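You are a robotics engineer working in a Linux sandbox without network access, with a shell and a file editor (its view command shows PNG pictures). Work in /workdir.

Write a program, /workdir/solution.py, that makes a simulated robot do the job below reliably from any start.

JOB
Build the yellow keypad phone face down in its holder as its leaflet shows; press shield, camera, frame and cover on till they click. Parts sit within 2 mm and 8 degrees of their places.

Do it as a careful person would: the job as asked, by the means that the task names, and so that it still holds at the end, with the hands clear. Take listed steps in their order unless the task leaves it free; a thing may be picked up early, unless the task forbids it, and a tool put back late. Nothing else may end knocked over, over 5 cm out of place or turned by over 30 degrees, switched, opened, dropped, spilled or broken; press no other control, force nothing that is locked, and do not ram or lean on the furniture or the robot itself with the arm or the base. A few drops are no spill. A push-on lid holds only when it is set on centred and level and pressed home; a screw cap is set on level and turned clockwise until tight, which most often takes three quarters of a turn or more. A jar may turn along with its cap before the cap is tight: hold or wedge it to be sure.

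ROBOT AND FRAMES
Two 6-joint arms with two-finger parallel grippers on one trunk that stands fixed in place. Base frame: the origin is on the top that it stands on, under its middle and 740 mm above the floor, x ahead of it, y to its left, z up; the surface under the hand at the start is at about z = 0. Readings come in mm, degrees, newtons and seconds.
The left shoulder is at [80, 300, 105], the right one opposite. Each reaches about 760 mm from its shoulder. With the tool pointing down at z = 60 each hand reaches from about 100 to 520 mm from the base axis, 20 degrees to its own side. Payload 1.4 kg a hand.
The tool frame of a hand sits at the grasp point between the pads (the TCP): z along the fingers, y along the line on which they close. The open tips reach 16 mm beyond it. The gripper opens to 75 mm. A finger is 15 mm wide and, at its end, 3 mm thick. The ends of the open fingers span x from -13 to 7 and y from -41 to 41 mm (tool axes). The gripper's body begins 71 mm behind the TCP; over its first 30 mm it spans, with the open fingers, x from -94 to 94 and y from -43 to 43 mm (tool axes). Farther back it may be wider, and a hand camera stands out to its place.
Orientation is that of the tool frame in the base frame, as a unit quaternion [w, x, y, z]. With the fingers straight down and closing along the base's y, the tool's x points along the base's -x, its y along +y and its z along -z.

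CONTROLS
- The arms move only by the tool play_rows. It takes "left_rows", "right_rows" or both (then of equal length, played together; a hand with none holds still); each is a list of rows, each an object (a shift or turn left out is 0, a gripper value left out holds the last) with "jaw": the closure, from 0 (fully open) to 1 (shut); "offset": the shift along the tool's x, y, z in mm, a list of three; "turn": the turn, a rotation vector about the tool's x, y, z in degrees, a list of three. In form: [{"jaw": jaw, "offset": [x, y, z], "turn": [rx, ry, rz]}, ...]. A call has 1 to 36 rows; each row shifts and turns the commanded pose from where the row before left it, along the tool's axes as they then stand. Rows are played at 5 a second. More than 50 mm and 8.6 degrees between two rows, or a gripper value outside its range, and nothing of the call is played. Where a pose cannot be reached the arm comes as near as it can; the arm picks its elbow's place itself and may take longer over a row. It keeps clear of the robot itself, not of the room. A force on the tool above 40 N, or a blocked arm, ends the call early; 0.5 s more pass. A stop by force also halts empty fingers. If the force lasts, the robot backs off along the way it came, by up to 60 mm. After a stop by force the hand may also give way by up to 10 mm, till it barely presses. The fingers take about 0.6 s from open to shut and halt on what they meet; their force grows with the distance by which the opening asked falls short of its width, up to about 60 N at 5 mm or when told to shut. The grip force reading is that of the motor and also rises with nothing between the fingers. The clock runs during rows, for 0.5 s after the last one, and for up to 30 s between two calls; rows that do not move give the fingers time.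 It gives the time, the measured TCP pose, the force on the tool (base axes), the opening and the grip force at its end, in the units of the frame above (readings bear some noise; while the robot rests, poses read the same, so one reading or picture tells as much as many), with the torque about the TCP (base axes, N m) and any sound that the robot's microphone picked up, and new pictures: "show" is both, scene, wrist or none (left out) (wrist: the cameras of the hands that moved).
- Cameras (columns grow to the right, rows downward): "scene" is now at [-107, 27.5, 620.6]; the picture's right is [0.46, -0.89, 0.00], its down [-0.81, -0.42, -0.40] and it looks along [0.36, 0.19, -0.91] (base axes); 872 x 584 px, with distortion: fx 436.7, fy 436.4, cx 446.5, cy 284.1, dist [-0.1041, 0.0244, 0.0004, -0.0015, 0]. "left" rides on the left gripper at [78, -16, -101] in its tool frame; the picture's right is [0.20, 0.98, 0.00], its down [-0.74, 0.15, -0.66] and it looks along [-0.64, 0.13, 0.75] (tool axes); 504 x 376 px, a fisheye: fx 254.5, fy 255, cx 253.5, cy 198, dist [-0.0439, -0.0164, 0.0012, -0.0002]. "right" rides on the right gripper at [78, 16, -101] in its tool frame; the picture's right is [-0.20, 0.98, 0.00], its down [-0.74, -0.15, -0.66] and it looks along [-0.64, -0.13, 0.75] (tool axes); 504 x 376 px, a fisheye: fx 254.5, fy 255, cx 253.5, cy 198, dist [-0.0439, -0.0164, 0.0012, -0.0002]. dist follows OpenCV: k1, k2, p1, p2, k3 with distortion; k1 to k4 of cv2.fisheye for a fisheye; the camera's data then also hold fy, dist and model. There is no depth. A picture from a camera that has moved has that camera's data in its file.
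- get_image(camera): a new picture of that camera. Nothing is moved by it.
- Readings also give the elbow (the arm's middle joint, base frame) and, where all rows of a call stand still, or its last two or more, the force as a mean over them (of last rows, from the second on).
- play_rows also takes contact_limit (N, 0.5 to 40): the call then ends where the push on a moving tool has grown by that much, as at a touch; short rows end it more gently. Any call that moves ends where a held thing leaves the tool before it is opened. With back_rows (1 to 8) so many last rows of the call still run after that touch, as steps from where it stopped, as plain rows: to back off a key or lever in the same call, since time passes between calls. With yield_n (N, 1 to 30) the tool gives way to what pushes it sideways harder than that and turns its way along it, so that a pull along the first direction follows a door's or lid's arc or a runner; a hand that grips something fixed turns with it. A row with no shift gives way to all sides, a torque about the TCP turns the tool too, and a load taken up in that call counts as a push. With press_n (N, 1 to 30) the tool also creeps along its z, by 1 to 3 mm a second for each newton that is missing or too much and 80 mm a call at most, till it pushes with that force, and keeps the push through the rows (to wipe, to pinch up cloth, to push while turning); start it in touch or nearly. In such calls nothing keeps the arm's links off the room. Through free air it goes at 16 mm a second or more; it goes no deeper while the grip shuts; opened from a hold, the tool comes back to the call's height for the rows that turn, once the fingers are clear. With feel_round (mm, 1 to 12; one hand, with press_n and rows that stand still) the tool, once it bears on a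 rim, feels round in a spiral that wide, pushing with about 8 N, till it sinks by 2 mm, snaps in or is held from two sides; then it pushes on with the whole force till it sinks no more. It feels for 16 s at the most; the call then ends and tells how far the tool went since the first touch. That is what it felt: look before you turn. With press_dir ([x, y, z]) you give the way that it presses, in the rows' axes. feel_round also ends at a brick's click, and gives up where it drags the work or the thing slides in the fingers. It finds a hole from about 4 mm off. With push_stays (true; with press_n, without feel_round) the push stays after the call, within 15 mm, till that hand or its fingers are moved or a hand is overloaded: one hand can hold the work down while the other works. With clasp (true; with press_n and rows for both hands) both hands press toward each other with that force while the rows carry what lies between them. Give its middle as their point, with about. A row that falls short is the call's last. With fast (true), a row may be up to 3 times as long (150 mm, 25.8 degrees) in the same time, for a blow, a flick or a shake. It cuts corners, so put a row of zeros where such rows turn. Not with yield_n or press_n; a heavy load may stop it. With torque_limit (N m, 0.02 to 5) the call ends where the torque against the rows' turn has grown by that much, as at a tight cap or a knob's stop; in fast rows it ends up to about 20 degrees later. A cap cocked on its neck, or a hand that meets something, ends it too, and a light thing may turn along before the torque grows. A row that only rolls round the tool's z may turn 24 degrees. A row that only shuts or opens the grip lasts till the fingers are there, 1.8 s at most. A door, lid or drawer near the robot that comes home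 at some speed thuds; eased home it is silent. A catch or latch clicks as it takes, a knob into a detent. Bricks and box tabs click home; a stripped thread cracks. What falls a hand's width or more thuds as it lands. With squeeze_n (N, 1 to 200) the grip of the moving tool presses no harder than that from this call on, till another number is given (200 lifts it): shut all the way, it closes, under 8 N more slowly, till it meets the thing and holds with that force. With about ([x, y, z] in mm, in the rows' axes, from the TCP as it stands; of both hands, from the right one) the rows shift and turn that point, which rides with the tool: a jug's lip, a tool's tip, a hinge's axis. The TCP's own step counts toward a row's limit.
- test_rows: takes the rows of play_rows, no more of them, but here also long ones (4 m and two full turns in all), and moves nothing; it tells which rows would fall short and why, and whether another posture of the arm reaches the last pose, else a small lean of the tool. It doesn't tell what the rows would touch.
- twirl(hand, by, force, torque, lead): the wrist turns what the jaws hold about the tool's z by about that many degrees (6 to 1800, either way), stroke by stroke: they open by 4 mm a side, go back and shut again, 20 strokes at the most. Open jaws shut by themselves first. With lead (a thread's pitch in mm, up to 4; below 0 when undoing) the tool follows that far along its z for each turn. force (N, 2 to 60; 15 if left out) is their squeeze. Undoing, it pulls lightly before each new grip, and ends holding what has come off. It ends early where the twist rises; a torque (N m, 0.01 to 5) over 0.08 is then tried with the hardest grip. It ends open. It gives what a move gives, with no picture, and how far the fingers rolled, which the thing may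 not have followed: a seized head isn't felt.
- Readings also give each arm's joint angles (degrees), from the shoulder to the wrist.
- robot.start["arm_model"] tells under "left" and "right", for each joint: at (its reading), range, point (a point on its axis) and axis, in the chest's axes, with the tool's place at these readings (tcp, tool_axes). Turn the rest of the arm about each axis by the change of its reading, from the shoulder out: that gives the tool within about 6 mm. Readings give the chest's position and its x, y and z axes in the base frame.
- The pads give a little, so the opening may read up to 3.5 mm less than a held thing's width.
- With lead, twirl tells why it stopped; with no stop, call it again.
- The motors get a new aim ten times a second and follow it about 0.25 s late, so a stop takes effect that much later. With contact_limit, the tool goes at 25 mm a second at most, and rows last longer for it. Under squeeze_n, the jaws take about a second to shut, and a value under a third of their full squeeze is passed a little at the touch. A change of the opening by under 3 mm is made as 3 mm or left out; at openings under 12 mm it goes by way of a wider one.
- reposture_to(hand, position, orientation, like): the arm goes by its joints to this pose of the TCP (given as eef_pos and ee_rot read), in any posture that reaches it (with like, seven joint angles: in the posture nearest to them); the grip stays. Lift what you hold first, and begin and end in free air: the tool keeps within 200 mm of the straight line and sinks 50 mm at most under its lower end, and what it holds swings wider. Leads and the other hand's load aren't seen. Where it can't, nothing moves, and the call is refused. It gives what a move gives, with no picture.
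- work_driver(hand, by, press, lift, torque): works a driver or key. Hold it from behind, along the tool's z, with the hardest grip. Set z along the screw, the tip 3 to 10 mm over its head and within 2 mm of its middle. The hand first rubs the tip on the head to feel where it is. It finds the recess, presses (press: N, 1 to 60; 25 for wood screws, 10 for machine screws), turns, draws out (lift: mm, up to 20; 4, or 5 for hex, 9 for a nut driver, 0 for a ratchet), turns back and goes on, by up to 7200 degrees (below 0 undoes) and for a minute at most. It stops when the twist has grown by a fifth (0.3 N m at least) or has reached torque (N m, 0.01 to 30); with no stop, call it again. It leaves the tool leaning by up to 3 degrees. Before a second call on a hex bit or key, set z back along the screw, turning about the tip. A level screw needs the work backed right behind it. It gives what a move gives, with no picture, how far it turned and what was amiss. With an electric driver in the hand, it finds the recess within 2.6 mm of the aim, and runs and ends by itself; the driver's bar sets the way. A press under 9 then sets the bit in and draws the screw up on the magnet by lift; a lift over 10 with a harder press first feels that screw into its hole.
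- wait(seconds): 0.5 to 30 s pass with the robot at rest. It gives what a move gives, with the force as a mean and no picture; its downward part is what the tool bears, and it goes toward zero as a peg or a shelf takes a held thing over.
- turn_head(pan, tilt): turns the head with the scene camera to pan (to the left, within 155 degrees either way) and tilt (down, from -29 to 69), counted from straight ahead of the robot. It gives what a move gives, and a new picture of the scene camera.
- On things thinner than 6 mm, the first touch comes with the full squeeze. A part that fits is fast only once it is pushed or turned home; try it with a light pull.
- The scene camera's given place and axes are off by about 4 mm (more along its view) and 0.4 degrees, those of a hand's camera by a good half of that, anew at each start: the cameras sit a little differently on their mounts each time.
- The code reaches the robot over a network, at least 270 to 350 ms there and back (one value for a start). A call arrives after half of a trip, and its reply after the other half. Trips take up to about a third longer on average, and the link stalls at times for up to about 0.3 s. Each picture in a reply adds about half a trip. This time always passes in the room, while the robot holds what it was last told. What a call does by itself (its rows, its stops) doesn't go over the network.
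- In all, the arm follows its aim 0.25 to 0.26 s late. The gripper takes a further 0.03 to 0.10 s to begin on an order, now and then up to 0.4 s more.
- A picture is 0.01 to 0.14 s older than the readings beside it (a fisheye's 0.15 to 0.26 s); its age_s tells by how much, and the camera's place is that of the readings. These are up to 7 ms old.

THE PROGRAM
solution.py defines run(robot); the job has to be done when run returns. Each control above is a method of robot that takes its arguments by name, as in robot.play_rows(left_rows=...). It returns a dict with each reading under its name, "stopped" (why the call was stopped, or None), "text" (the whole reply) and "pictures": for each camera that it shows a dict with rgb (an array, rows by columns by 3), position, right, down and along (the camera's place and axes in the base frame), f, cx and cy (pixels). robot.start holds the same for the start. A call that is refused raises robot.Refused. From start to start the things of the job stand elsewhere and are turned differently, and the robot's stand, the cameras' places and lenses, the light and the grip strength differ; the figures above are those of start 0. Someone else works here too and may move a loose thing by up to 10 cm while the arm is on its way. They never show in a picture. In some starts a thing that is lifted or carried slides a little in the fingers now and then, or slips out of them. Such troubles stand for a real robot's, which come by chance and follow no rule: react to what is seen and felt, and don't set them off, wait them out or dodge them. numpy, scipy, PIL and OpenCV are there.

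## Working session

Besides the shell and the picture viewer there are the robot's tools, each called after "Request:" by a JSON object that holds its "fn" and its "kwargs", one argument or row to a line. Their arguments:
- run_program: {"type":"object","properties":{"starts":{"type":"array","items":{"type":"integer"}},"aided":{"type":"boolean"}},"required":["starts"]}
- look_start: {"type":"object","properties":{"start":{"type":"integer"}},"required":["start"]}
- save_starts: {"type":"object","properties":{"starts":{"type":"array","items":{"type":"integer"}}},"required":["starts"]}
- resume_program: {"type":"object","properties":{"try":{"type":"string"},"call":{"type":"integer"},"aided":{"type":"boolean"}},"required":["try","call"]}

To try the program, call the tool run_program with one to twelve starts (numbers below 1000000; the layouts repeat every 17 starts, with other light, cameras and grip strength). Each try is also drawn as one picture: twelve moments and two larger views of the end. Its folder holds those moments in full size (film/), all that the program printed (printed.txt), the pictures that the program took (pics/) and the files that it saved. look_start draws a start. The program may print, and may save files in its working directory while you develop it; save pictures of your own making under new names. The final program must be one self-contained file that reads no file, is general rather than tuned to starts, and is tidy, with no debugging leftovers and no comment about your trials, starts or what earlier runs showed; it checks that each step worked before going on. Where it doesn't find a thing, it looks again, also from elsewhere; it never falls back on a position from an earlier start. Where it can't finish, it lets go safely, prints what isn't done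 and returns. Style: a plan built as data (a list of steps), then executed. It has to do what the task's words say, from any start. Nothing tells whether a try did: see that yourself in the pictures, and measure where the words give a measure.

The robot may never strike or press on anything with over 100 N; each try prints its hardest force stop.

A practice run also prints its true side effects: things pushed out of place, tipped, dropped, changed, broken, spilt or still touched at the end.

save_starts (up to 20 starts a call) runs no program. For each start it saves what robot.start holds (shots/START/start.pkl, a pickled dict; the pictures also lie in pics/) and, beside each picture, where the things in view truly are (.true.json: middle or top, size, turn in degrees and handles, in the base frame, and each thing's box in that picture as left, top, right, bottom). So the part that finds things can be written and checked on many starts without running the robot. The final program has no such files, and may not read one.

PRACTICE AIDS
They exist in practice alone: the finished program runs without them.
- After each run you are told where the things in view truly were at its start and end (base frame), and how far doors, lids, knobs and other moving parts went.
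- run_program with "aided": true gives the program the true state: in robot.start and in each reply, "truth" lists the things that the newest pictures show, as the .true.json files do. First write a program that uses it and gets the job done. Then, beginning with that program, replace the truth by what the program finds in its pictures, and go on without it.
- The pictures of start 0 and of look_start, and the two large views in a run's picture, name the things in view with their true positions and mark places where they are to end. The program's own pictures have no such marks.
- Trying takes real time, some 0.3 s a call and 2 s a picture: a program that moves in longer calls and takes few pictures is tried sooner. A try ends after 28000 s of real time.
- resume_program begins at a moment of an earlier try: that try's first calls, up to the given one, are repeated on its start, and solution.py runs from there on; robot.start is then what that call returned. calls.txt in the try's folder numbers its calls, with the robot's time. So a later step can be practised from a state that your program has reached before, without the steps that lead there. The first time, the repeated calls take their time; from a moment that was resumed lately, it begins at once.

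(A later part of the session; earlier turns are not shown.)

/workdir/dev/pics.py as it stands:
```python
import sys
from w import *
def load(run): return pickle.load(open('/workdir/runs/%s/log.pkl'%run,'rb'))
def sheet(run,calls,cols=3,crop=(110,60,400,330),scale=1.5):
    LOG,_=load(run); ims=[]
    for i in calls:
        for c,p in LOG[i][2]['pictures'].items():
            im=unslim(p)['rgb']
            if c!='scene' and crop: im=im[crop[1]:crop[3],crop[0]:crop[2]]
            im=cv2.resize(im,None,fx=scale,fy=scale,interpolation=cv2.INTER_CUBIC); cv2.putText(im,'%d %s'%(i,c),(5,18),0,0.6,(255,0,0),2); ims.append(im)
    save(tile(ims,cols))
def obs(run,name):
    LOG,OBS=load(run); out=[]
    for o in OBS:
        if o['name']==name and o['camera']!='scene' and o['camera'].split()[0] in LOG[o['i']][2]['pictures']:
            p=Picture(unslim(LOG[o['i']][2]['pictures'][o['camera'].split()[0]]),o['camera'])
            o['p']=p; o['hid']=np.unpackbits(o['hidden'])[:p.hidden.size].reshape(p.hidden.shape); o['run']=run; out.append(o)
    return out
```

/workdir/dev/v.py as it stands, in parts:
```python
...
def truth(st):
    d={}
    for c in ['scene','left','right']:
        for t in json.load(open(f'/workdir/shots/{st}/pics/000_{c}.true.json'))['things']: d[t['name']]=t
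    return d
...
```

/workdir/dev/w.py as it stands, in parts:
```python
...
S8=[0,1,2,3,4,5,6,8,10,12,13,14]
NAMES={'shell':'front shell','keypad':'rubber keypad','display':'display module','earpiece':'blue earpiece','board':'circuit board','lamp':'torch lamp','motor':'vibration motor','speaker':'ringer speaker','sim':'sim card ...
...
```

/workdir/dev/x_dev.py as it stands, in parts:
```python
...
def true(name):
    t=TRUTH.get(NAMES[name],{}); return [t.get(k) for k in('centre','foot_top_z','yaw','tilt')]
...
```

```bash
cd /workdir/dev; cat f1.py cam.py | head -90; ls ../shots ../runs/017_start3 ../runs/017_start3/film | head -60; sed -n 1,90p ../runs/017_start3/lines.txt | cut -c1-170
```

```text
# offline test of the wide search: rank and score of the true place
from rp import *
import sys, multiprocessing as mp
def world_of(e):
    W=Map()
    for n,p in e['snap'][0].items():
        if n in LOOKS: W.put(n,p,e['snap'][1][n],1e-4*np.eye(6))
    W.put(e['camera'],None,e['cam'],doubt_of(.5,.5,.5,.1,.1,.1)); return W
def pic_of(e):
    p=Picture(unslim(e['pic']),e['camera']); u=lambda b:np.unpackbits(b)[:p.hidden.size].reshape(p.hidden.shape); p.hidden=u(e['hidden']); p.fingers=u(e['fingers']); return p
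def job(s):
    out=[]
    for e in pickle.load(open(f'db/survey{s}.pkl','rb')):
        if e['tag'] not in('scene','survey'): continue
        p=pic_of(e); W=world_of(e); hid=grow(p.fingers,2).astype(np.uint8)
        for n in('display','shield','lamp'):
            t=e['truth'].get(NAMES[n])
            if not t: continue
            if e['tag']=='scene': centre,reach=np.array([320,W.pose('holder')[1,3]]),340
            else: centre,reach=carry(e['hand'],(0,0,0))[:2],120
            d=np.array(t['centre'][:2])-centre
            if np.abs(d).max()>reach-10: continue
            px=p.project(carry(inv(e['cam']),t['centre'])).round().astype(int)
            if not(0<=px[0]<p.rgb.shape[1] and 0<=px[1]<p.rgb.shape[0]) or (hid|p.hidden)[px[1],px[0]]: continue
            shape=Shape(LOOKS[n]); pixel=np.linalg.norm(e['cam'][:3,3]-(*centre,0))/p.focal[0]; rad=np.hypot(*shape.high[:2]); cell=max(pixel*K,rad/16)
            t0=time.time(); r=search(p,shape,inv(e['cam'])@flat(*centre,2),reach,np.arange(0,PARTS[n].same,min(30,np.degrees(3*cell/rad))),cell,hid,12)
            dist=[np.linalg.norm((e['cam']@T)[:2,3]-t['centre'][:2]) for _,T in r]; k=[i for i,x in enumerate(dist) if x<12+rad/3]
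            out.append('%d %-6s %-7s tilt %2d z %d rank %s score %.2f other %.2f  d %s %.1fs'%(s,e['tag'],n,t['tilt'],t['foot_top_z'][0],k[0] if k else '--',r[k[0]][0] if k else 0,max(x[0] for i,x in enumerate(r) if i not in k),d.round(),time.time()-t0))
    return out
K=0.8
if __name__=='__main__':
    R=sum(map(job,S8),[])
    for n in('display','shield','lamp'): print('\n'.join(sorted([r for r in R if n in r],key=lambda r:r.split()[1])))
import numpy as np, cv2, json, pickle
from base import *
from PIL import Image
class Cam:
    def __init__(s,pic):
        s.rgb=pic['rgb']; s.p=np.array(pic['position'],float)
        u,_,vt=np.linalg.svd(np.array([pic['right'],pic['down'],pic['along']],float).T); s.R=u@vt
        s.f=np.array([pic['f'],pic['fy']]); s.c=np.array([pic['cx'],pic['cy']]); s.k=np.array(pic['dist']); s.fish=pic['model']=='fisheye'
    def projc(s,X):
        k=s.k
        if s.fish:
            r=np.hypot(X[...,0],X[...,1])+1e-9; t=np.arctan2(r,X[...,2]); t2=t*t
            d=t*(1+t2*(k[0]+t2*(k[1]+t2*(k[2]+t2*k[3]))))/r
            return X[...,:2]*d[...,None]*s.f+s.c
        x=X[...,0]/X[...,2];y=X[...,1]/X[...,2];r2=x*x+y*y
        d=1+r2*(k[0]+r2*(k[1]+r2*k[4]))
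        return np.stack([x*d+2*k[2]*x*y+k[3]*(r2+2*x*x),y*d+k[2]*(r2+2*y*y)+2*k[3]*x*y],-1)*s.f+s.c
    def proj(s,X): return s.projc((X-s.p)@s.R)
    def rayc(s,uv):
        m=(np.asarray(uv,float)-s.c)/s.f;k=s.k
        if s.fish:
            d=np.hypot(m[...,0],m[...,1])+1e-9;t=d.copy()
            for _ in range(12):
                t2=t*t;t=d/(1+t2*(k[0]+t2*(k[1]+t2*(k[2]+t2*k[3]))))
            return np.concatenate([m*(np.sin(t)/d)[...,None],np.cos(t)[...,None]],-1)
        x=m.copy()
        for _ in range(15):
            X=np.concatenate([x,np.ones_like(x[...,:1])],-1)
            x=x+m-(s.projc(X)-s.c)/s.f
        X=np.concatenate([x,np.ones_like(x[...,:1])],-1); return X/np.linalg.norm(X,axis=-1,keepdims=True)
    def onplane(s,uv,z):
        d=s.rayc(uv)@s.R.T; return s.p+d*((z-s.p[2])/d[...,2])[...,None]
    def ortho(s,c,R,w,h,res,interp=cv2.INTER_CUBIC):
        """view of plane through c with axes R[:,0] (right), R[:,1] (up)"""
        xs=(np.arange(int(round(w/res)))+.5)*res-w/2; ys=h/2-(np.arange(int(round(h/res)))+.5)*res
        X=np.asarray(c,float)+xs[None,:,None]*R[:,0]+ys[:,None,None]*R[:,1]
        uv=s.proj(X).astype(np.float32)
        return cv2.remap(s.rgb,uv[...,0],uv[...,1],interp)
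def load(f):
    d=json.load(open(f.replace('.png','.json'))); d['rgb']=np.array(Image.open(f).convert('RGB')); return Cam(d)
def tile(ims,cols):
    h=max(i.shape[0] for i in ims);w=max(i.shape[1] for i in ims)
    W=np.zeros((h*((len(ims)+cols-1)//cols),w*cols,3),np.uint8)
    for j,im in enumerate(ims):
        if im.ndim==2: im=np.dstack([im]*3)
        W[(j//cols)*h:(j//cols)*h+im.shape[0],(j%cols)*w:(j%cols)*w+im.shape[1]]=np.clip(im,0,255)
    return W
def save(im,f='/workdir/tmp/a.png'): Image.fromarray(np.clip(im,0,255).astype(np.uint8)).save(f)
../runs/017_start3:
calls.txt
film
film.png
lines.txt
log.pkl
pics
printed.txt
solution.py

../runs/017_start3/film:
00_0s.png
01_38s.png
02_89s.png
03_130s.png
04_186s.png
05_292s.png
06_399s.png
07_595s.png
08_666s.png
09_783s.png
10_966s.png
11_1104s.png

../shots:
0
1
10
11
12
13
14
15
16
2
3
4
5
6
7
8
9
[3] fingers 0.91 [-78.7  -16.95 117.96]
[4] fingers 0.91 [-78.61 -16.78 117.98]
[6] fingers 0.87 [-77.55  17.   116.42]
[7] fingers 0.86 [-77.42  16.78 116.42]
[8]    see holder m 0.81 v 1.00 s 0.33 [-0.59  0.59  0.93 -0.04 -0.06 -0.32]
[8]    see housing rack m 0.83 v 1.00 s 0.69 [ 0.21  0.24  0.01  0.12 -0.03  1.42]
[8]    see small rack m 0.84 v 1.00 s 1.74 [ 4.58  3.25 -1.51 -0.12  0.14 -1.06]
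[9]    see housing rack m 0.79 v 0.76 s 1.79 [-6.43  3.68 -1.95 -1.53 -0.23 -1.06]
[9]    see board m 0.78 v 0.88 s 1.12 [ 0.18  0.31 -0.11  0.03 -0.17 -0.04]
[10]    see housing rack m 0.77 v 0.71 s 1.97 [-0.8  -0.23  0.38 -0.   -0.01  0.1 ]
[10]    see board m 0.74 v 0.80 s 1.21 [ 0.12  0.14 -0.13  0.01 -0.18  0.04]
[11]    see housing rack m 0.77 v 0.72 s 1.16 [ 0.15  0.34 -0.08  0.13 -0.1  -0.01]
[11]    see board m 0.74 v 0.81 s 1.07 [ 0.14  0.1  -0.17  0.03 -0.03 -0.04]
[12]    see housing rack m 0.77 v 0.70 s 1.24 [-0.05 -0.26 -0.38 -0.07 -0.09  0.04]
[12]    see board m 0.73 v 0.77 s 1.21 [ 0.11  0.05 -0.3  -0.   -0.01  0.03]
[12]   touch board [ 0.07 -0.71 -0.14  0.19 -0.04 -0.26] [-2.1, 1.5, 3.2]
[15]    see holder m 0.84 v 0.77 s 1.44 [-2.29  1.   -2.61  0.48  1.2  -0.12]
[16]    see holder m 0.83 v 0.73 s 2.65 [-0.94  1.17  0.17  0.21  0.16 -0.06]
[17]    see holder m 0.83 v 0.72 s 1.34 [-0.48 -0.19 -0.02  0.14  0.05 -0.01]
[18]    see holder m 0.83 v 0.72 s 1.48 [ 0.32 -0.05 -0.52 -0.    0.07 -0.04]
[18]   touch holder [0.31 0.44 0.64 0.07 0.21 0.28] [-2.0, 0.0, 2.4]
[20]    see small rack m 0.85 v 0.49 s 4.11 [-0.4  -0.17  1.4  -0.61 -1.07  0.34]
[20]    see battery m 0.84 v 0.85 s 0.52 [-0.08 -0.1   0.04 -0.02 -0.11  0.05]
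[21]    see small rack m 0.79 v 0.47 s 3.07 [-1.04  0.14  0.06 -0.22 -0.36  0.05]
[21]    see battery m 0.83 v 0.72 s 1.23 [-0.27 -0.11  0.08  0.01 -0.1   0.02]
[22]    see small rack m 0.79 v 0.46 s 1.61 [-0.05 -0.19  0.46 -0.2  -0.19  0.05]
[22]    see battery m 0.83 v 0.75 s 0.63 [-0.06  0.08 -0.14  0.04 -0.07 -0.01]
[23]    see small rack m 0.79 v 0.45 s 2.17 [-0.4  -0.13 -0.37 -0.21 -0.09  0.08]
[23]    see battery m 0.81 v 0.67 s 0.86 [-0.12 -0.11 -0.13 -0.   -0.03  0.02]
[23]   touch battery [ 0.57  0.15  0.37  1.23 -0.46 -0.06] [-2.3, -0.3, 2.5]
[25]    see housing rack m 0.76 v 0.83 s 2.75 [-2.94  1.13  2.83  0.16  0.16  0.25]
[25]    see board m 0.81 v 0.84 s 1.52 [-0.23 -0.03  0.05  0.12 -0.2  -0.  ]
[26]    see housing rack m 0.74 v 0.76 s 3.78 [ 0.68  1.54  0.63 -0.11  0.08 -0.02]
[26]    see board m 0.79 v 0.78 s 0.78 [-0.11 -0.02  0.13  0.02 -0.06 -0.01]
[27]    see housing rack m 0.74 v 0.76 s 2.94 [-0.52 -1.03 -0.29 -0.04 -0.11  0.08]
[27]    see board m 0.80 v 0.79 s 1.87 [-0.24 -0.13 -0.09  0.1  -0.18  0.  ]
[28]    see housing rack m 0.74 v 0.75 s 1.49 [ 0.   -0.14 -0.52 -0.11 -0.05  0.06]
[28]    see board m 0.78 v 0.76 s 1.38 [-0.22 -0.11 -0.12  0.   -0.03 -0.01]
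[28]   touch board [ 0.2   0.4  -0.28 -0.35 -0.56  0.12] [-1.4, -1.7, 1.2]
[29] ===== shell
[29] right axis 0 spin 0 pitch 0 cost 9.62
[30]    see housing rack m 0.79 v 0.73 s 3.60 [ 1.23  0.6   1.34 -0.31  0.2  -0.1 ]
[30]    see shell m 0.73 v 1.00 s 1.14 [ 0.23  0.16  0.21 -0.18 -0.06 -0.2 ]
[31]    see housing rack m 0.78 v 0.71 s 3.33 [-0.66 -1.05 -0.79 -0.11  0.01  0.23]
[31]    see shell m 0.71 v 1.00 s 0.92 [ 0.01  0.07 -0.2   0.02  0.07  0.08]
[32]    see housing rack m 0.78 v 0.70 s 0.90 [ 0.07  0.06  0.02 -0.06  0.12  0.03]
[32]    see shell m 0.73 v 1.00 s 0.60 [ 0.12 -0.   -0.02  0.01 -0.    0.  ]
[33]    see housing rack m 0.78 v 0.70 s 1.74 [-0.32  0.39  0.1  -0.08  0.21 -0.01]
[33]    see shell m 0.72 v 1.00 s 0.56 [ 0.07  0.02 -0.05  0.01  0.07 -0.01]
[33]   pick err [ 0.09 -0.22  0.29 -0.2   0.2  -0.12] 2
[35]    see shell m 0.65 v 0.95 s 1.34 [ 0.12 -0.44 -0.17 -0.13  0.11  0.16]
[35]   in hand [ 0.29  0.04  0.35 -0.09  0.07 -0.14] 55.00
[36]    see holder m 0.90 v 0.33 s 1.68 [ 0.62  0.68 -0.16  0.04  0.    0.13]
[36]    see shell m 0.70 v 0.95 s 2.03 [ 0.02 -0.3   0.22  0.05  0.13  0.07]
[36]   in hand [ 0.46  0.04  0.23 -0.17  0.08 -0.17] 55.00
[37]    see holder m 0.87 v 0.35 s 1.05 [-0.37  0.04 -0.28  0.05  0.01 -0.02]
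[37]    see shell m 0.67 v 0.95 s 0.88 [-0.01 -0.03 -0.04  0.12  0.05 -0.02]
[38]    see holder m 0.87 v 0.34 s 1.46 [ 0.51  0.07 -0.29  0.04  0.03  0.02]
[38]   lined [-1.    1.96 10.24  1.18  0.67 -0.1 ] 0
[39]    see holder m 0.89 v 0.46 s 1.59 [-0.51 -0.24  0.03  0.11  0.05  0.09]
[39]    see shell m 0.68 v 0.95 s 1.37 [ 0.01  0.04  0.15 -0.13  0.11  0.02]
[39]   down  [-0.12 -0.1   0.31 -0.44 -0.08 -0.04] [-0.12 -0.1 ] [-2.0, -1.0, 2.7] [] [[345.0, -130.0, 27.0], [22.0, 31.0], -90.0, 0]
[41]   open 60.10 []
[43]    see holder m 0.89 v 0.57 s 2.57 [-0.23  0.86  0.34  0.41 -0.11  0.14]
[43]    see shell m 0.71 v 1.00 s 1.79 [ 0.16  0.08  0.39 -0.94  0.26 -0.24]
[44]    see holder m 0.78 v 0.60 s 3.88 [-0.97 -0.02 -0.22 -0.22  0.13  0.41]
[44]    see shell m 0.73 v 0.79 s 2.30 [ 0.1  -0.32  0.54  0.3  -0.06 -0.08]
[45]    see holder m 0.90 v 0.42 s 2.86 [-0.51  0.28 -0.16  0.35 -0.04 -0.27]
[45]    see shell m 0.74 v 0.84 s 3.36 [-0.23  0.04 -0.14 -0.12 -0.24  0.34]
[45] RESULT shell [ 0.18 -0.04  0.49 -0.71  0.09 -0.2 ] 3 [[345.0, -130.0, 27.0], [22.0, 31.0], -90.0, 0]
[45] ===== earpiece
[45] right axis 0 spin 0 pitch 0 cost 8.41
[46]    see small rack m 0.85 v 0.77 s 1.79 [ 0.55  0.21 -0.85 -0.31 -0.05 -0.12]
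[46]    see earpiece m 0.91 v 1.00 s 0.94 [ 0.08  0.4   0.07 -0.03  0.    0.08]
[47]    see small rack m 0.82 v 0.87 s 2.50 [-0.89  0.49  0.16 -0.1  -0.14  0.07]
[47]    see earpiece m 0.89 v 1.00 s 0.87 [ 0.06  0.23  0.06 -0.04  0.    0.02]
[48]    see small rack m 0.80 v 0.79 s 1.59 [ 0.5  -0.09  0.17  0.    0.02 -0.16]
[48]    see earpiece m 0.84 v 1.00 s 0.38 [-0.04  0.08  0.01 -0.01  0.01 -0.08]
[48]   pick err [ 0.22 -0.62  0.59  0.02 -0.1   0.01] 1
[50]    see earpiece m 0.66 v 0.73 s 0.85 [ 0.1  -0.19 -0.08 -0.34  0.02  0.01]
[50]   in hand [ 0.04  0.03  0.7  -0.02 -0.31 -0.  ] 15.20
[51]    see holder m 0.88 v 0.34 s 2.15 [-0.9  -0.14 -0.51  0.18  0.    0.08]
[51]    see shell m 0.76 v 0.68 s 2.24 [-0.24  0.12  0.3  -0.04 -0.17  0.17]
[51]    see earpiece m 0.82 v 0.74 s 0.99 [ 0.09 -0.13 -0.12 -0.36  0.02 -0.  ]
[51]   in hand [ 0.1   0.06  0.77 -0.03 -0.66  0.  ] 15.20
[52]    see holder m 0.90 v 0.32 s 2.07 [ 0.39  0.45 -0.54  0.26  0.02  0.01]
[52]    see shell m 0.76 v 0.65 s 0.99 [-0.11 -0.15  0.11 -0.01 -0.08  0.04]
[52]    see earpiece m 0.81 v 0.74 s 0.92 [ 0.09 -0.05 -0.1  -0.41  0.02  0.  ]
[53]    see holder m 0.90 v 0.33 s 1.77 [ 0.34  0.3  -0.3   0.25  0.02 -0.01]
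[53]    see shell m 0.76 v 0.63 s 0.63 [-0.1   0.01  0.11  0.01 -0.03 -0.01]
```

View /workdir/start0/pics/000_scene.png

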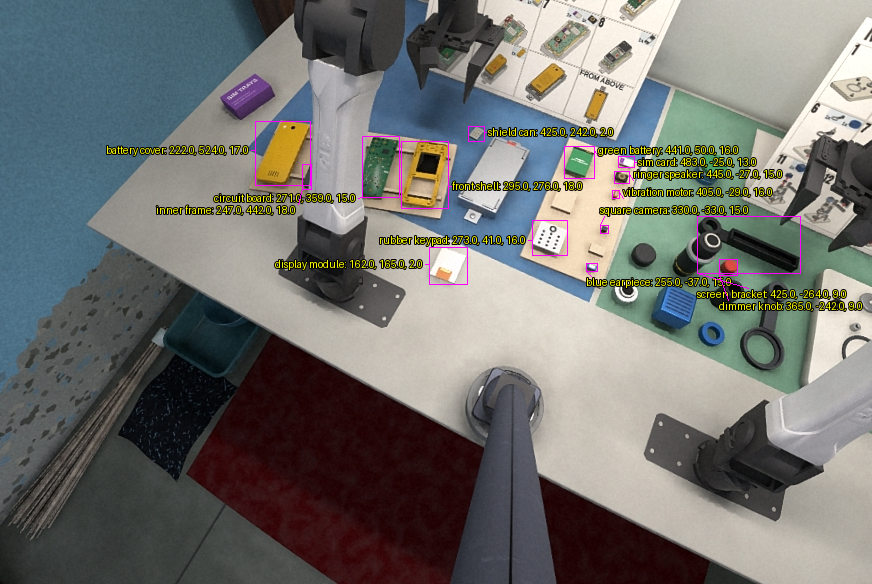

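```bash
cd /workdir/dev; cat > ls_truth.py <<'E'
from w import *
T={}
for s in range(17):
    T[s]={}
    for f in glob.glob(f'/workdir/shots/{s}/**/*.true.json',recursive=True):
        d=json.load(open(f)); d=d if isinstance(d,list) else d.get('things',d)
        for t in d: T[s].setdefault(t['name'],t)
for s in S8:
    for e in pickle.load(open(f'db/survey{s}.pkl','rb')):
        for n,t in e['truth'].items(): T[s].setdefault(n,t)
pickle.dump(T,open('db/truth.pkl','wb'))
for s in T:
    print(s,' | '.join('%s %s z%s y%d t%d'%(n,np.round(t['centre'][:2]).astype(int),np.array(t['foot_top_z']).astype(int),t['yaw'],t['tilt']) for n in('display','shield','lamp','shell','keypad') for t in [T[s].get(NAMES[n])] if t))
print(sorted({n for s in T for n in T[s]}))
print(T[0]['shield can'])
E
python ls_truth.py; cat ../runs/017_start3/printed.txt | head -20; sed -n 1,12p ../runs/017_start3/calls.txt | cut -c1-200
```

```text
0 display [162 165] z[0 4] y-85 t0 | shield [425 242] z[0 4] y-6 t0 | lamp [457 -27] z[ 6 10] y88 t0 | shell [295 276] z[13 22] y-74 t0 | keypad [273  41] z[13 18] y-87 t0
1 display [455 -30] z[ 0 12] y-140 t12 | shield [230  27] z[0 4] y141 t0 | lamp [ 347 -212] z[ 6 10] y-12 t0 | shell [387  94] z[13 22] y-84 t0 | keypad [ 184 -143] z[13 18] y-94 t0
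2 display [500 -19] z[ 0 20] y174 t23 | shield [118  17] z[0 4] y-123 t0 | lamp [512 253] z[0 4] y-177 t0 | shell [331 293] z[13 22] y-77 t0 | keypad [275  70] z[13 18] y-90 t0
3 display [182 -55] z[0 4] y-36 t0 | shield [ 211 -121] z[0 4] y-55 t0 | lamp [ 205 -221] z[0 4] y-97 t0 | shell [370 -18] z[13 22] y-88 t0 | keypad [ 277 -243] z[13 18] y-91 t0
4 display [ 135 -206] z[ 0 10] y100 t6 | shield [ 483 -122] z[0 4] y33 t0 | lamp [485 -22] z[0 4] y-89 t0 | shell [368  91] z[13 22] y-92 t0 | keypad [ 202 -132] z[13 18] y-87 t0
5 display [ 125 -135] z[0 4] y-56 t0 | shield [ 252 -270] z[ 6 10] y86 t0 | lamp [ 189 -299] z[0 4] y-135 t0 | shell [218  36] z[13 22] y-100 t0 | keypad [ 264 -170] z[13 18] y-90 t0
6 display [ 122 -184] z[0 4] y-43 t0 | shield [ 483 -332] z[ 6 10] y-36 t0 | lamp [408   9] z[ 6 10] y17 t0 | shell [416 -39] z[13 22] y-92 t0 | keypad [ 283 -230] z[13 18] y-91 t0
7 display [180 -50] z[0 4] y91 t0 | shield [496  28] z[0 4] y4 t0 | lamp [446   8] z[0 4] y-40 t0 | shell [302 115] z[13 22] y-70 t0 | keypad [ 275 -130] z[13 18] y-90 t0
8 display [ 374 -263] z[ 6 23] y117 t12 | shield [ 471 -354] z[ 4 19] y1 t30 | lamp [ 489 -120] z[0 4] y-32 t0 | shell [259 -18] z[13 22] y-79 t0 | keypad [ 290 -231] z[13 18] y-98 t0
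9 display [224  34] z[0 4] y-152 t0 | shield [486 -42] z[0 4] y74 t0 | lamp [445 -80] z[0 4] y87 t0 | shell [411  99] z[13 22] y-86 t0 | keypad [ 174 -121] z[13 18] y-93 t0
10 display [156 266] z[0 4] y23 t0 | shield [122  89] z[0 4] y2 t0 | lamp [228 -54] z[ 6 10] y-1 t0 | shell [324 299] z[13 22] y-100 t0 | keypad [265  42] z[13 18] y-88 t0
11 display [480 -18] z[0 4] y47 t0 | shield [241 109] z[0 4] y115 t0 | lamp [186 -78] z[0 4] y144 t0 | shell [386 108] z[13 22] y-84 t0 | keypad [ 277 -144] z[13 18] y-82 t0
12 display [ 414 -402] z[0 4] y174 t0 | shield [445 -92] z[0 4] y-63 t0 | lamp [ 169 -113] z[0 4] y22 t0 | shell [248  -8] z[13 22] y-87 t0 | keypad [ 275 -230] z[13 18] y-90 t0
13 display [466 289] z[0 4] y165 t0 | shield [ 406 -118] z[0 4] y31 t0 | lamp [290  19] z[ 6 10] y-111 t0 | shell [295 268] z[13 22] y-86 t0 | keypad [204  52] z[13 18] y-86 t0
14 display [407  33] z[0 4] y-98 t0 | shield [ 416 -377] z[0 4] y-29 t0 | lamp [ 439 -347] z[0 8] y151 t90 | shell [214  11] z[13 22] y-101 t0 | keypad [ 277 -222] z[13 18] y-95 t0
15 display [ 164 -205] z[0 4] y-173 t0 | shield [388 -77] z[0 4] y13 t0 | shell [256 -31] z[13 22] y-93 t0 | keypad [ 288 -230] z[13 18] y-91 t0
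16 display [ 390 -301] z[0 4] y111 t0 | shield [226  48] z[0 4] y112 t0 | lamp [288  29] z[0 4] y-23 t0 | shell [367  93] z[13 22] y-94 t0 | keypad [ 275 -130] z[13 18] y-90 t0
['adapter ring', 'battery cover', 'blue earpiece', 'circuit board', 'clamp nut', 'collar', 'dimmer knob', 'display module', 'front shell', 'green battery', 'housing rack', 'inner frame', 'keypad phone leaflet', 'lamp bracket', 'microscope camera', 'ringer speaker', 'rubber keypad', 'screen bracket', 'shield can', 'sim card', 'sim tray packet', 'small parts rack', 'solder paste', 'spacer tube', 'square camera', 'torch lamp', 'vibration motor', 'zoom lens']
{'name': 'shield can', 'centre': [425.0, 242.0, 2.0], 'size': [26.0, 18.0, 4.0], 'yaw': -6.0, 'tilt': 0, 'foot_top_z': [0.0, 4.0], 'box': [468, 126, 484, 141]}
1 3.5 s play_rows
2 5.1 s play_rows
3 7.0 s play_rows
4 11.1 s play_rows
5 12.7 s play_rows
6 14.6 s play_rows
7 16.5 s turn_head
8 23.2 s play_rows
9 25.8 s play_rows
10 28.1 s play_rows
11 31.1 s play_rows
12 33.4 s play_rows
```

```bash
cd /workdir/dev; cat x_self.py; grep -h -B0 "TROUBLE\|Trouble" ../runs/01[2-7]*/lines.txt | cut -c1-150 | sort -k2 | uniq | head -40; echo; for r in ../runs/017*; do echo $r; grep -h "PRESSED\|RESULT" $r/lines.txt | cut -c1-140; done | head -130
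```

```text
def experiment(robot):
    B=Bench(robot); h=B.hands[0]; B.park(B.hands[1]); h.drive(h.stance(hand_pose((300,200,60),-20,0)),opening=54); out=[]; rng=np.random.default_rng(int(robot.start['left_eef_pos'][0]*10))
    while len(out)<330:
        r=rng.uniform(75,210); b=rng.uniform(-90,20); yaw=b+rng.uniform(-115,115); pitch=rng.uniform(-35,35); z=rng.choice([1,1,30,60,110])
        T=hand_pose((60+r*np.cos(np.radians(b)),300+r*np.sin(np.radians(b)),z),yaw,pitch); q=h.chain.solve(T)
        if h.chain.room(q)<3: continue
        rows=[]; here=h.command
        for s in np.arange(1,7)/6:
            there=h.chain.hand(h.aim+s*(q-h.aim)); there[2,3]=max(there[2,3],z); there=there@inv(HAND); st=step_of(inv(here)@there); rows.append({'offset':st[:3].tolist(),'turn':st[3:].tolist()}); here=there
        t=robot.test_rows(left_rows=rows)['text']; out.append((T,q,t))
    pickle.dump(out,open('self.pkl','wb'))
--
[129] TROUBLE the board and the shell are not both to be seen
[130] TROUBLE the board and the shell are not both to be seen
[146] TROUBLE the board and the shell are not both to be seen
[147] TROUBLE the board and the shell are not both to be seen
[157] TROUBLE the board and the shell are not both to be seen
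[134] TROUBLE the board is not where it was
[135] TROUBLE the board is not where it was
[152] TROUBLE the board is not where it was
[157] TROUBLE the board is not where it was
[162] TROUBLE the board is not where it was
[103] TROUBLE the display and the shell are not both to be seen
[102] TROUBLE the display is not where it was
[107] TROUBLE the display is not where it was
[112] TROUBLE the display is not where it was
[96] TROUBLE the display is not where it was
[97] TROUBLE the display is not where it was
[107] TROUBLE the earpiece and the shell are not both to be seen
[68] TROUBLE the earpiece and the shell are not both to be seen
[120] TROUBLE the fingers did not close on the display
[76] TROUBLE the fingers did not close on the earpiece
[89] TROUBLE the fingers did not close on the earpiece
[92] TROUBLE the fingers did not close on the keypad
[271] TROUBLE the fingers did not close on the lamp
[285] TROUBLE the fingers did not close on the lamp
[286] TROUBLE the fingers did not close on the lamp
[58] TROUBLE the fingers did not close on the shell
[296] TROUBLE the fingers did not close on the sim
[299] TROUBLE the fingers did not close on the sim
[306] TROUBLE the fingers did not close on the sim
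[77] TROUBLE the fingers do not get round the earpiece
[227] TROUBLE the fingers do not get round the motor
[86] TROUBLE the keypad and the shell are not both to be seen
[91] TROUBLE the keypad is not where it was
[268] TROUBLE the lamp and the board are not both to be seen
[246] TROUBLE the lamp did not come up with the fingers
[249] TROUBLE the lamp did not come up with the fingers
[258] TROUBLE the lamp did not come up with the fingers
[263] TROUBLE the lamp did not come up with the fingers
[290] TROUBLE the lamp did not come up with the fingers

../runs/017_start0
[39] RESULT shell [-0.02 -0.83  1.02 -0.4  -0.16 -0.06] 3 [[345.0, 170.0, 27.0], [22.0, 31.0], -90.0, 0]
[61] RESULT earpiece [-0.22  0.   -0.41 -6.74 -0.7  -0.76] 3 [[400.0, 170.0, 25.0], [24.0, 27.0], -91.0, 0]
[84] RESULT keypad [-0.03 -0.29  0.09  0.41  0.53  0.24] 3 [[313.0, 170.0, 25.0], [22.0, 27.0], -90.0, 0]
[110] RESULT display [-0.14 -0.05 -0.09 -0.1   0.01 -0.36] 3 [[366.0, 170.0, 25.0], [24.0, 27.0], -90.0, 0]
[130] RESULT board [-0.06 -0.61  0.55 -0.59  0.   -0.03] 3 [[344.0, 170.0, 29.0], [28.0, 31.0], -90.0, 0]
[171] RESULT camera [ 0.48 -1.19 -0.76  1.48  4.63 -0.55] 3 [[398.0, 170.0, 32.0], [30.0, 34.0], -90.0, 0]
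[180] PRESSED camera True
[183] RESULT camera [  0.56   0.08  -0.65  -4.69   4.19 -10.65] 3 [[397.0, 170.0, 31.0], [29.0, 33.0], -90.0, 0]
[208] RESULT shield [-0.06 -0.24  1.65 -0.12  0.19  0.15] 3 [[377.0, 164.0, 32.0], [30.0, 34.0], -90.0, 0]
[217] PRESSED shield True
[220] RESULT shield [-0.14  0.03  1.   -1.52 -0.51  0.04] 3 [[377.0, 164.0, 31.0], [29.0, 33.0], -90.0, 0]
[254] RESULT motor [  0.75   0.26  -0.05  -1.21 -11.35  -0.13] 3 [[377.0, 185.0, 31.0], [29.0, 34.0], -90.0, 0]
[351] RESULT sim [-0.26 -0.32  0.62  1.12  0.55  0.22] 3 [[334.0, 169.0, 29.0], [29.0, 30.0], -90.0, 0]
[376] RESULT speaker [-1.43  0.52  0.96  0.08  4.48 -2.19] 3 [[293.0, 170.0, 32.0], [29.0, 36.0], -90.0, 5]
[399] RESULT frame [-0.12  0.05  0.94 -0.25  0.09  0.1 ] 3 [[344.0, 170.0, 32.0], [27.0, 37.0], -90.0, 0]
[409] PRESSED frame True
[419] PRESSED frame False
[422] RESULT frame [-0.07  0.26 -0.52 -0.08  0.37 -0.18] 3 [[345.0, 170.0, 31.0], [26.0, 35.0], -90.0, 0]
[442] RESULT battery [ 0.34  0.32 -0.29  0.16 -0.79 -0.11] 3 [[336.0, 170.0, 34.0], [31.0, 36.0], -90.0, 0]
[459] RESULT cover [-0.18 -0.07  0.92  0.21 -0.12 -0.04] 3 [[345.0, 170.0, 36.0], [32.0, 40.0], -90.0, 0]
[469] PRESSED cover True
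[472] RESULT cover [ 0.01  0.03 -0.11  0.07 -0.09 -0.14] 3 [[345.0, 170.0, 35.0], [31.0, 38.0], -90.0, 0]
../runs/017_start11
[49] RESULT shell [-0.21 -0.28  0.04 -0.77 -0.98 -0.09] 3 [[345.0, -30.0, 27.0], [22.0, 31.0], -90.0, 0]
[83] RESULT earpiece [-0.04  0.39  0.6   2.86 -0.23 -0.62] 3 [[401.0, -30.0, 25.0], [24.0, 27.0], -90.0, 0]
[107] RESULT keypad [ 0.09 -0.17  0.55  0.54 -0.13 -0.13] 3 [[314.0, -30.0, 25.0], [22.0, 27.0], -90.0, 0]
[125] RESULT display [ 0.15 -0.59  0.55  0.19  0.41  0.04] 3 [[366.0, -30.0, 25.0], [24.0, 27.0], -90.0, 0]
[152] RESULT board [ 0.25 -0.08  0.46 -0.53  0.07  0.08] 3 [[345.0, -30.0, 29.0], [28.0, 31.0], -90.0, 0]
[211] RESULT camera [-0.76 -0.73 -0.52 -0.5  -6.32 -6.35] 3 [[397.0, -30.0, 32.0], [30.0, 34.0], -90.0, 0]
[218] PRESSED camera True
[221] RESULT camera [ 0.08 -0.7  -0.78  1.3  -1.58 -4.73] 3 [[397.0, -30.0, 31.0], [29.0, 33.0], -90.0, 0]
[248] RESULT shield [-0.18 -0.24  1.42  0.47 -1.19 -0.33] 3 [[378.0, -38.0, 32.0], [30.0, 34.0], 90.0, 0]
[258] PRESSED shield True
[261] RESULT shield [-0.21  0.14  0.93  0.67 -0.55 -0.31] 3 [[377.0, -37.0, 31.0], [29.0, 33.0], 90.0, 0]
[283] RESULT motor [ 0.2  -0.56  1.83 -2.07 -1.57 -1.39] 3 [[377.0, -14.0, 32.0], [29.0, 35.0], -90.0, 10]
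[343] RESULT sim [ 0.13 -0.03  1.02  2.06  0.48 -0.48] 3 [[334.0, -30.0, 29.0], [29.0, 30.0], -90.0, 0]
[364] RESULT speaker [ 0.88  0.19  1.55  0.03 -2.68  0.32] 3 [[292.0, -34.0, 32.0], [29.0, 36.0], -90.0, 5]
[394] RESULT frame [-0.3   0.53 -1.93 -0.46  0.85  0.01] 3 [[344.0, -30.0, 32.0], [27.0, 37.0], -90.0, 0]
[404] PRESSED frame True
[415] PRESSED frame False
[418] RESULT frame [-0.07  0.51 -0.57  0.04 -0.39  0.16] 3 [[345.0, -30.0, 31.0], [26.0, 35.0], -90.0, 0]
[436] RESULT battery [-0.05  0.57 -0.41  0.56 -0.71  0.05] 3 [[335.0, -30.0, 34.0], [31.0, 36.0], -90.0, 0]
[465] RESULT cover [-0.32  0.19  1.16  0.22  0.67  0.01] 3 [[345.0, -30.0, 36.0], [32.0, 40.0], -90.0, 0]
[475] PRESSED cover True
[478] RESULT cover [ 0.13 -0.03  0.29  0.41  0.65 -0.26] 3 [[345.0, -30.0, 35.0], [31.0, 38.0], -90.0, 0]
../runs/017_start12
../runs/017_start3
[45] RESULT shell [ 0.18 -0.04  0.49 -0.71  0.09 -0.2 ] 3 [[345.0, -130.0, 27.0], [22.0, 31.0], -90.0, 0]
[67] RESULT earpiece [ 0.    0.13  0.35 -2.81  1.61  0.79] 3 [[401.0, -130.0, 25.0], [24.0, 27.0], -90.0, 0]
[116] RESULT keypad [ 0.05 -0.15  0.4   0.47 -0.5  -0.4 ] 3 [[313.0, -130.0, 25.0], [22.0, 27.0], -90.0, 0]
[135] RESULT display [ 0.11 -0.8   0.6  -0.06  0.46 -0.08] 3 [[366.0, -130.0, 25.0], [24.0, 27.0], -90.0, 0]
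[158] RESULT board [ 0.15 -0.38  0.28 -0.57  0.43 -0.24] 3 [[344.0, -130.0, 29.0], [28.0, 31.0], -90.0, 0]
[174] RESULT camera [-0.83 -0.71 -0.52  1.1  -9.79  4.42] 3 [[397.0, -130.0, 32.0], [30.0, 34.0], -90.0, 0]
[183] PRESSED camera True
[186] RESULT camera [-0.89  0.13 -0.86 -6.26 -7.31  0.91] 3 [[397.0, -130.0, 31.0], [29.0, 33.0], -90.0, 0]
[210] RESULT shield [ 0.17 -0.21  1.19 -0.95  0.8  -0.29] 3 [[378.0, -137.0, 32.0], [30.0, 34.0], -90.0, 0]
[218] PRESSED shield True
[221] RESULT shield [ 0.17  0.16  0.38 -0.75  0.83 -0.14] 3 [[378.0, -137.0, 31.0], [29.0, 33.0], -90.0, 0]
[241] RESULT motor [ 0.35 -0.64  1.44 -1.94  0.59 -0.01] 3 [[377.0, -115.0, 31.0], [29.0, 34.0], -90.0, 0]
[290] RESULT sim [ 0.01  0.11  0.54 -0.12  0.83  1.23] 3 [[334.0, -130.0, 29.0], [29.0, 30.0], -89.0, 0]
[309] RESULT speaker [-0.21 -0.13  0.76  0.83 -0.67 -0.06] 3 [[292.0, -133.0, 31.0], [29.0, 34.0], -90.0, 0]
[332] RESULT frame [-0.67  0.59  0.22  0.28  0.93 -0.62] 3 [[345.0, -129.0, 32.0], [27.0, 37.0], -90.0, 0]
[342] PRESSED frame True
[352] PRESSED frame False
[355] RESULT frame [-0.14  0.11 -0.13  0.06 -0.09 -0.54] 3 [[345.0, -130.0, 31.0], [26.0, 35.0], -90.0, 0]
[374] RESULT battery [-0.04  0.34 -0.17  0.15 -1.07  0.24] 3 [[336.0, -130.0, 34.0], [31.0, 37.0], -90.0, 0]
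[398] RESULT cover [-0.21  0.68  0.6   0.29  0.74  0.  ] 3 [[345.0, -130.0, 36.0], [32.0, 40.0], -91.0, 0]
[407] PRESSED cover True
[410] RESULT cover [-0.37  0.17 -0.33  0.21  0.05 -0.04] 3 [[345.0, -130.0, 35.0], [31.0, 38.0], -91.0, 0]
../runs/017_start7
[43] RESULT shell [ 0.08  0.03 -0.33 -0.51 -0.69 -0.16] 3 [[345.0, -30.0, 27.0], [22.0, 31.0], -90.0, 0]
[65] RESULT earpiece [ 0.18 -0.73  1.02 -8.62  2.68 -5.5 ] 3 [[400.0, -30.0, 27.0], [24.0, 30.0], -98.0, 18]
[87] RESULT keypad [-0.07 -0.07  0.06  0.63 -0.19 -0.48] 3 [[313.0, -30.0, 25.0], [22.0, 27.0], -90.0, 0]
[116] RESULT display [ 0.28 -0.53  0.36  0.17  0.72  0.07] 3 [[366.0, -31.0, 25.0], [24.0, 27.0], -90.0, 0]
[138] RESULT board [ 0.21 -0.44  1.44  0.56  0.17 -0.08] 3 [[345.0, -30.0, 30.0], [28.0, 33.0], -90.0, 1]
[161] RESULT camera [-0.52 -1.19 -0.96  2.22 -7.61 -0.96] 3 [[397.0, -31.0, 32.0], [30.0, 34.0], -90.0, 0]
[168] PRESSED camera True
[171] RESULT camera [-0.05 -0.85 -0.7  -3.85 -5.6  -0.66] 3 [[397.0, -30.0, 31.0], [29.0, 33.0], -90.0, 0]
[224] RESULT shield [ 3.1  -0.98  2.21 -0.49 -3.19  0.24] 3 [[378.0, -41.0, 32.0], [29.0, 35.0], -90.0, 5]
[236] PRESSED shield False
[239] RESULT shield [ 3.65 -0.62  1.33 -0.22 -4.07  0.36] 3 [[378.0, -41.0, 32.0], [29.0, 35.0], -90.0, 5]
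[259] RESULT motor [ 0.44 -1.48  1.44 -5.49 -1.63  1.67] 3 [[377.0, -15.0, 32.0], [29.0, 36.0], -89.0, 7]
../runs/017_start9
[48] RESULT shell [-0.01  0.   -0.19 -0.71 -1.01  0.06] 3 [[345.0, -30.0, 27.0], [22.0, 31.0], -90.0, 0]
[68] RESULT earpiece [ 0.04 -0.04  0.52  0.98  1.02  0.75] 3 [[400.0, -30.0, 25.0], [24.0, 27.0], -89.0, 0]
[85] RESULT keypad [ 0.2  -0.44  0.21  0.56 -0.25 -0.29] 3 [[313.0, -30.0, 25.0], [22.0, 27.0], -90.0, 0]
[107] RESULT display [ 0.   -0.45  0.52  0.53  0.   -0.24] 3 [[366.0, -30.0, 25.0], [24.0, 27.0], -90.0, 0]
[145] RESULT board [ 0.13 -0.14  0.24 -0.47  0.98  0.13] 3 [[345.0, -30.0, 29.0], [28.0, 31.0], -90.0, 0]
[164] RESULT camera [ 0.13 -0.21 -1.16 -3.48 -0.72 -3.16] 3 [[397.0, -30.0, 32.0], [30.0, 34.0], -90.0, 0]
[172] PRESSED camera True
[175] RESULT camera [-0.16 -0.4  -0.74 -6.6  -1.83 -0.99] 3 [[397.0, -30.0, 31.0], [29.0, 33.0], -93.0, 0]
[202] RESULT shield [-0.44 -0.08  1.85  0.64  1.08  1.2 ] 3 [[377.0, -36.0, 32.0], [30.0, 34.0], -89.0, 0]
[211] PRESSED shield True
[214] RESULT shield [-0.09  0.04  1.22 -0.45 -1.49  0.72] 3 [[377.0, -36.0, 31.0], [29.0, 33.0], -89.0, 0]
[231] RESULT motor [ 0.46 -0.53  1.46 -0.27 -2.46  0.59] 3 [[377.0, -15.0, 31.0], [29.0, 34.0], -90.0, 0]
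[301] RESULT sim [ 0.35  0.23  1.13  0.92 -0.26  0.44] 3 [[334.0, -31.0, 29.0], [29.0, 30.0], -90.0, 0]
[320] RESULT speaker [-0.07  0.58  1.18  1.58  0.35  0.09] 3 [[293.0, -33.0, 31.0], [29.0, 34.0], -90.0, 0]
[338] RESULT frame [-0.03  0.69 -0.66 -0.    1.12  0.2 ] 3 [[344.0, -30.0, 32.0], [27.0, 37.0], -90.0, 0]
[350] PRESSED frame True
[363] PRESSED frame False
[366] RESULT frame [ 0.29  0.91 -0.47  0.02  0.7  -0.19] 3 [[345.0, -30.0, 31.0], [26.0, 35.0], -90.0, 0]
[390] RESULT battery [-0.04  0.2  -0.1   0.19 -0.83 -0.02] 3 [[336.0, -30.0, 34.0], [31.0, 36.0], -90.0, 0]
[414] RESULT cover [-0.62 -0.98 -1.47  1.3   1.31  0.03] 3 [[345.0, -30.0, 36.0], [32.0, 40.0], -90.0, 0]
[423] PRESSED cover True
[426] RESULT cover [ 0.21  0.17 -0.43  0.48 -0.07 -0.18] 3 [[345.0, -30.0, 35.0], [31.0, 38.0], -90.0, 0]
```

```bash
cd /workdir/dev; cat > slips.py <<'E'
from pics import *
for f in sorted(glob.glob('/workdir/runs/01[0-7]*/log.pkl')):
    L=pickle.load(open(f,'rb')); L=L[0] if isinstance(L,tuple) else L
    for i,(n,k,o) in enumerate(L):
        if o.get('stopped'):
            side='left' if 'left_rows' in k else 'right'
            j=max([j for j in range(i) if any(r.get('jaw')==1 for r in L[j][1].get(side+'_rows',[]))] or [0])
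            print(f.split('/')[3],i,o['stopped'][:60],'| since grip %.1f s, %d calls'%(o['time']-L[j][2]['time'],i-j),L[j][2][side+'_width'],L[j][2][side+'_eef_pos'],o[side+'_eef_pos'],o[side+'_width'],[l for l in o['text'].split('\n') if 'heard' in l])
print(L[0][2]['arm_model']['right']['range'])
E
python slips.py
```

```text
015_start9 52 stopped in row 10 (right hand): the held thing left the tool | since grip 5.7 s, 2 calls 15.6 [148.3, -187.3, 31.7] [359.9, -36.2, 77.4] 0.8 []
017_start0 298 stopped in row 2 (left hand): the held thing left the tool;  | since grip 32.2 s, 13 calls 0.0 [451.3, -48.5, 40.4] [483.8, -36.1, 39.9] 0.0 []
017_start12 36 stopped in row 6 (right hand): the held thing left the tool; | since grip 4.6 s, 2 calls 55.0 [249.8, -6.6, 32.8] [340.4, -121.8, 70.2] 39.3 []
017_start7 284 stopped in row 2 (right hand): the force on the tool passed  | since grip 110.2 s, 41 calls 5.9 [404.3, -207.0, 29.5] [400.9, -12.2, 55.1] 0.0 []
017_start9 116 stopped in row 5 (left hand): the held thing left the tool;  | since grip 8.4 s, 3 calls 47.2 [407.0, 178.5, 28.7] [342.2, -46.5, 53.3] 33.5 []
[[-148.0, 173.0], [-88.0, 118.0], [0.0, 0.0], [2.0, 175.0], [-88.0, 88.0], [2.0, 178.0], [-118.0, 118.0]]
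```

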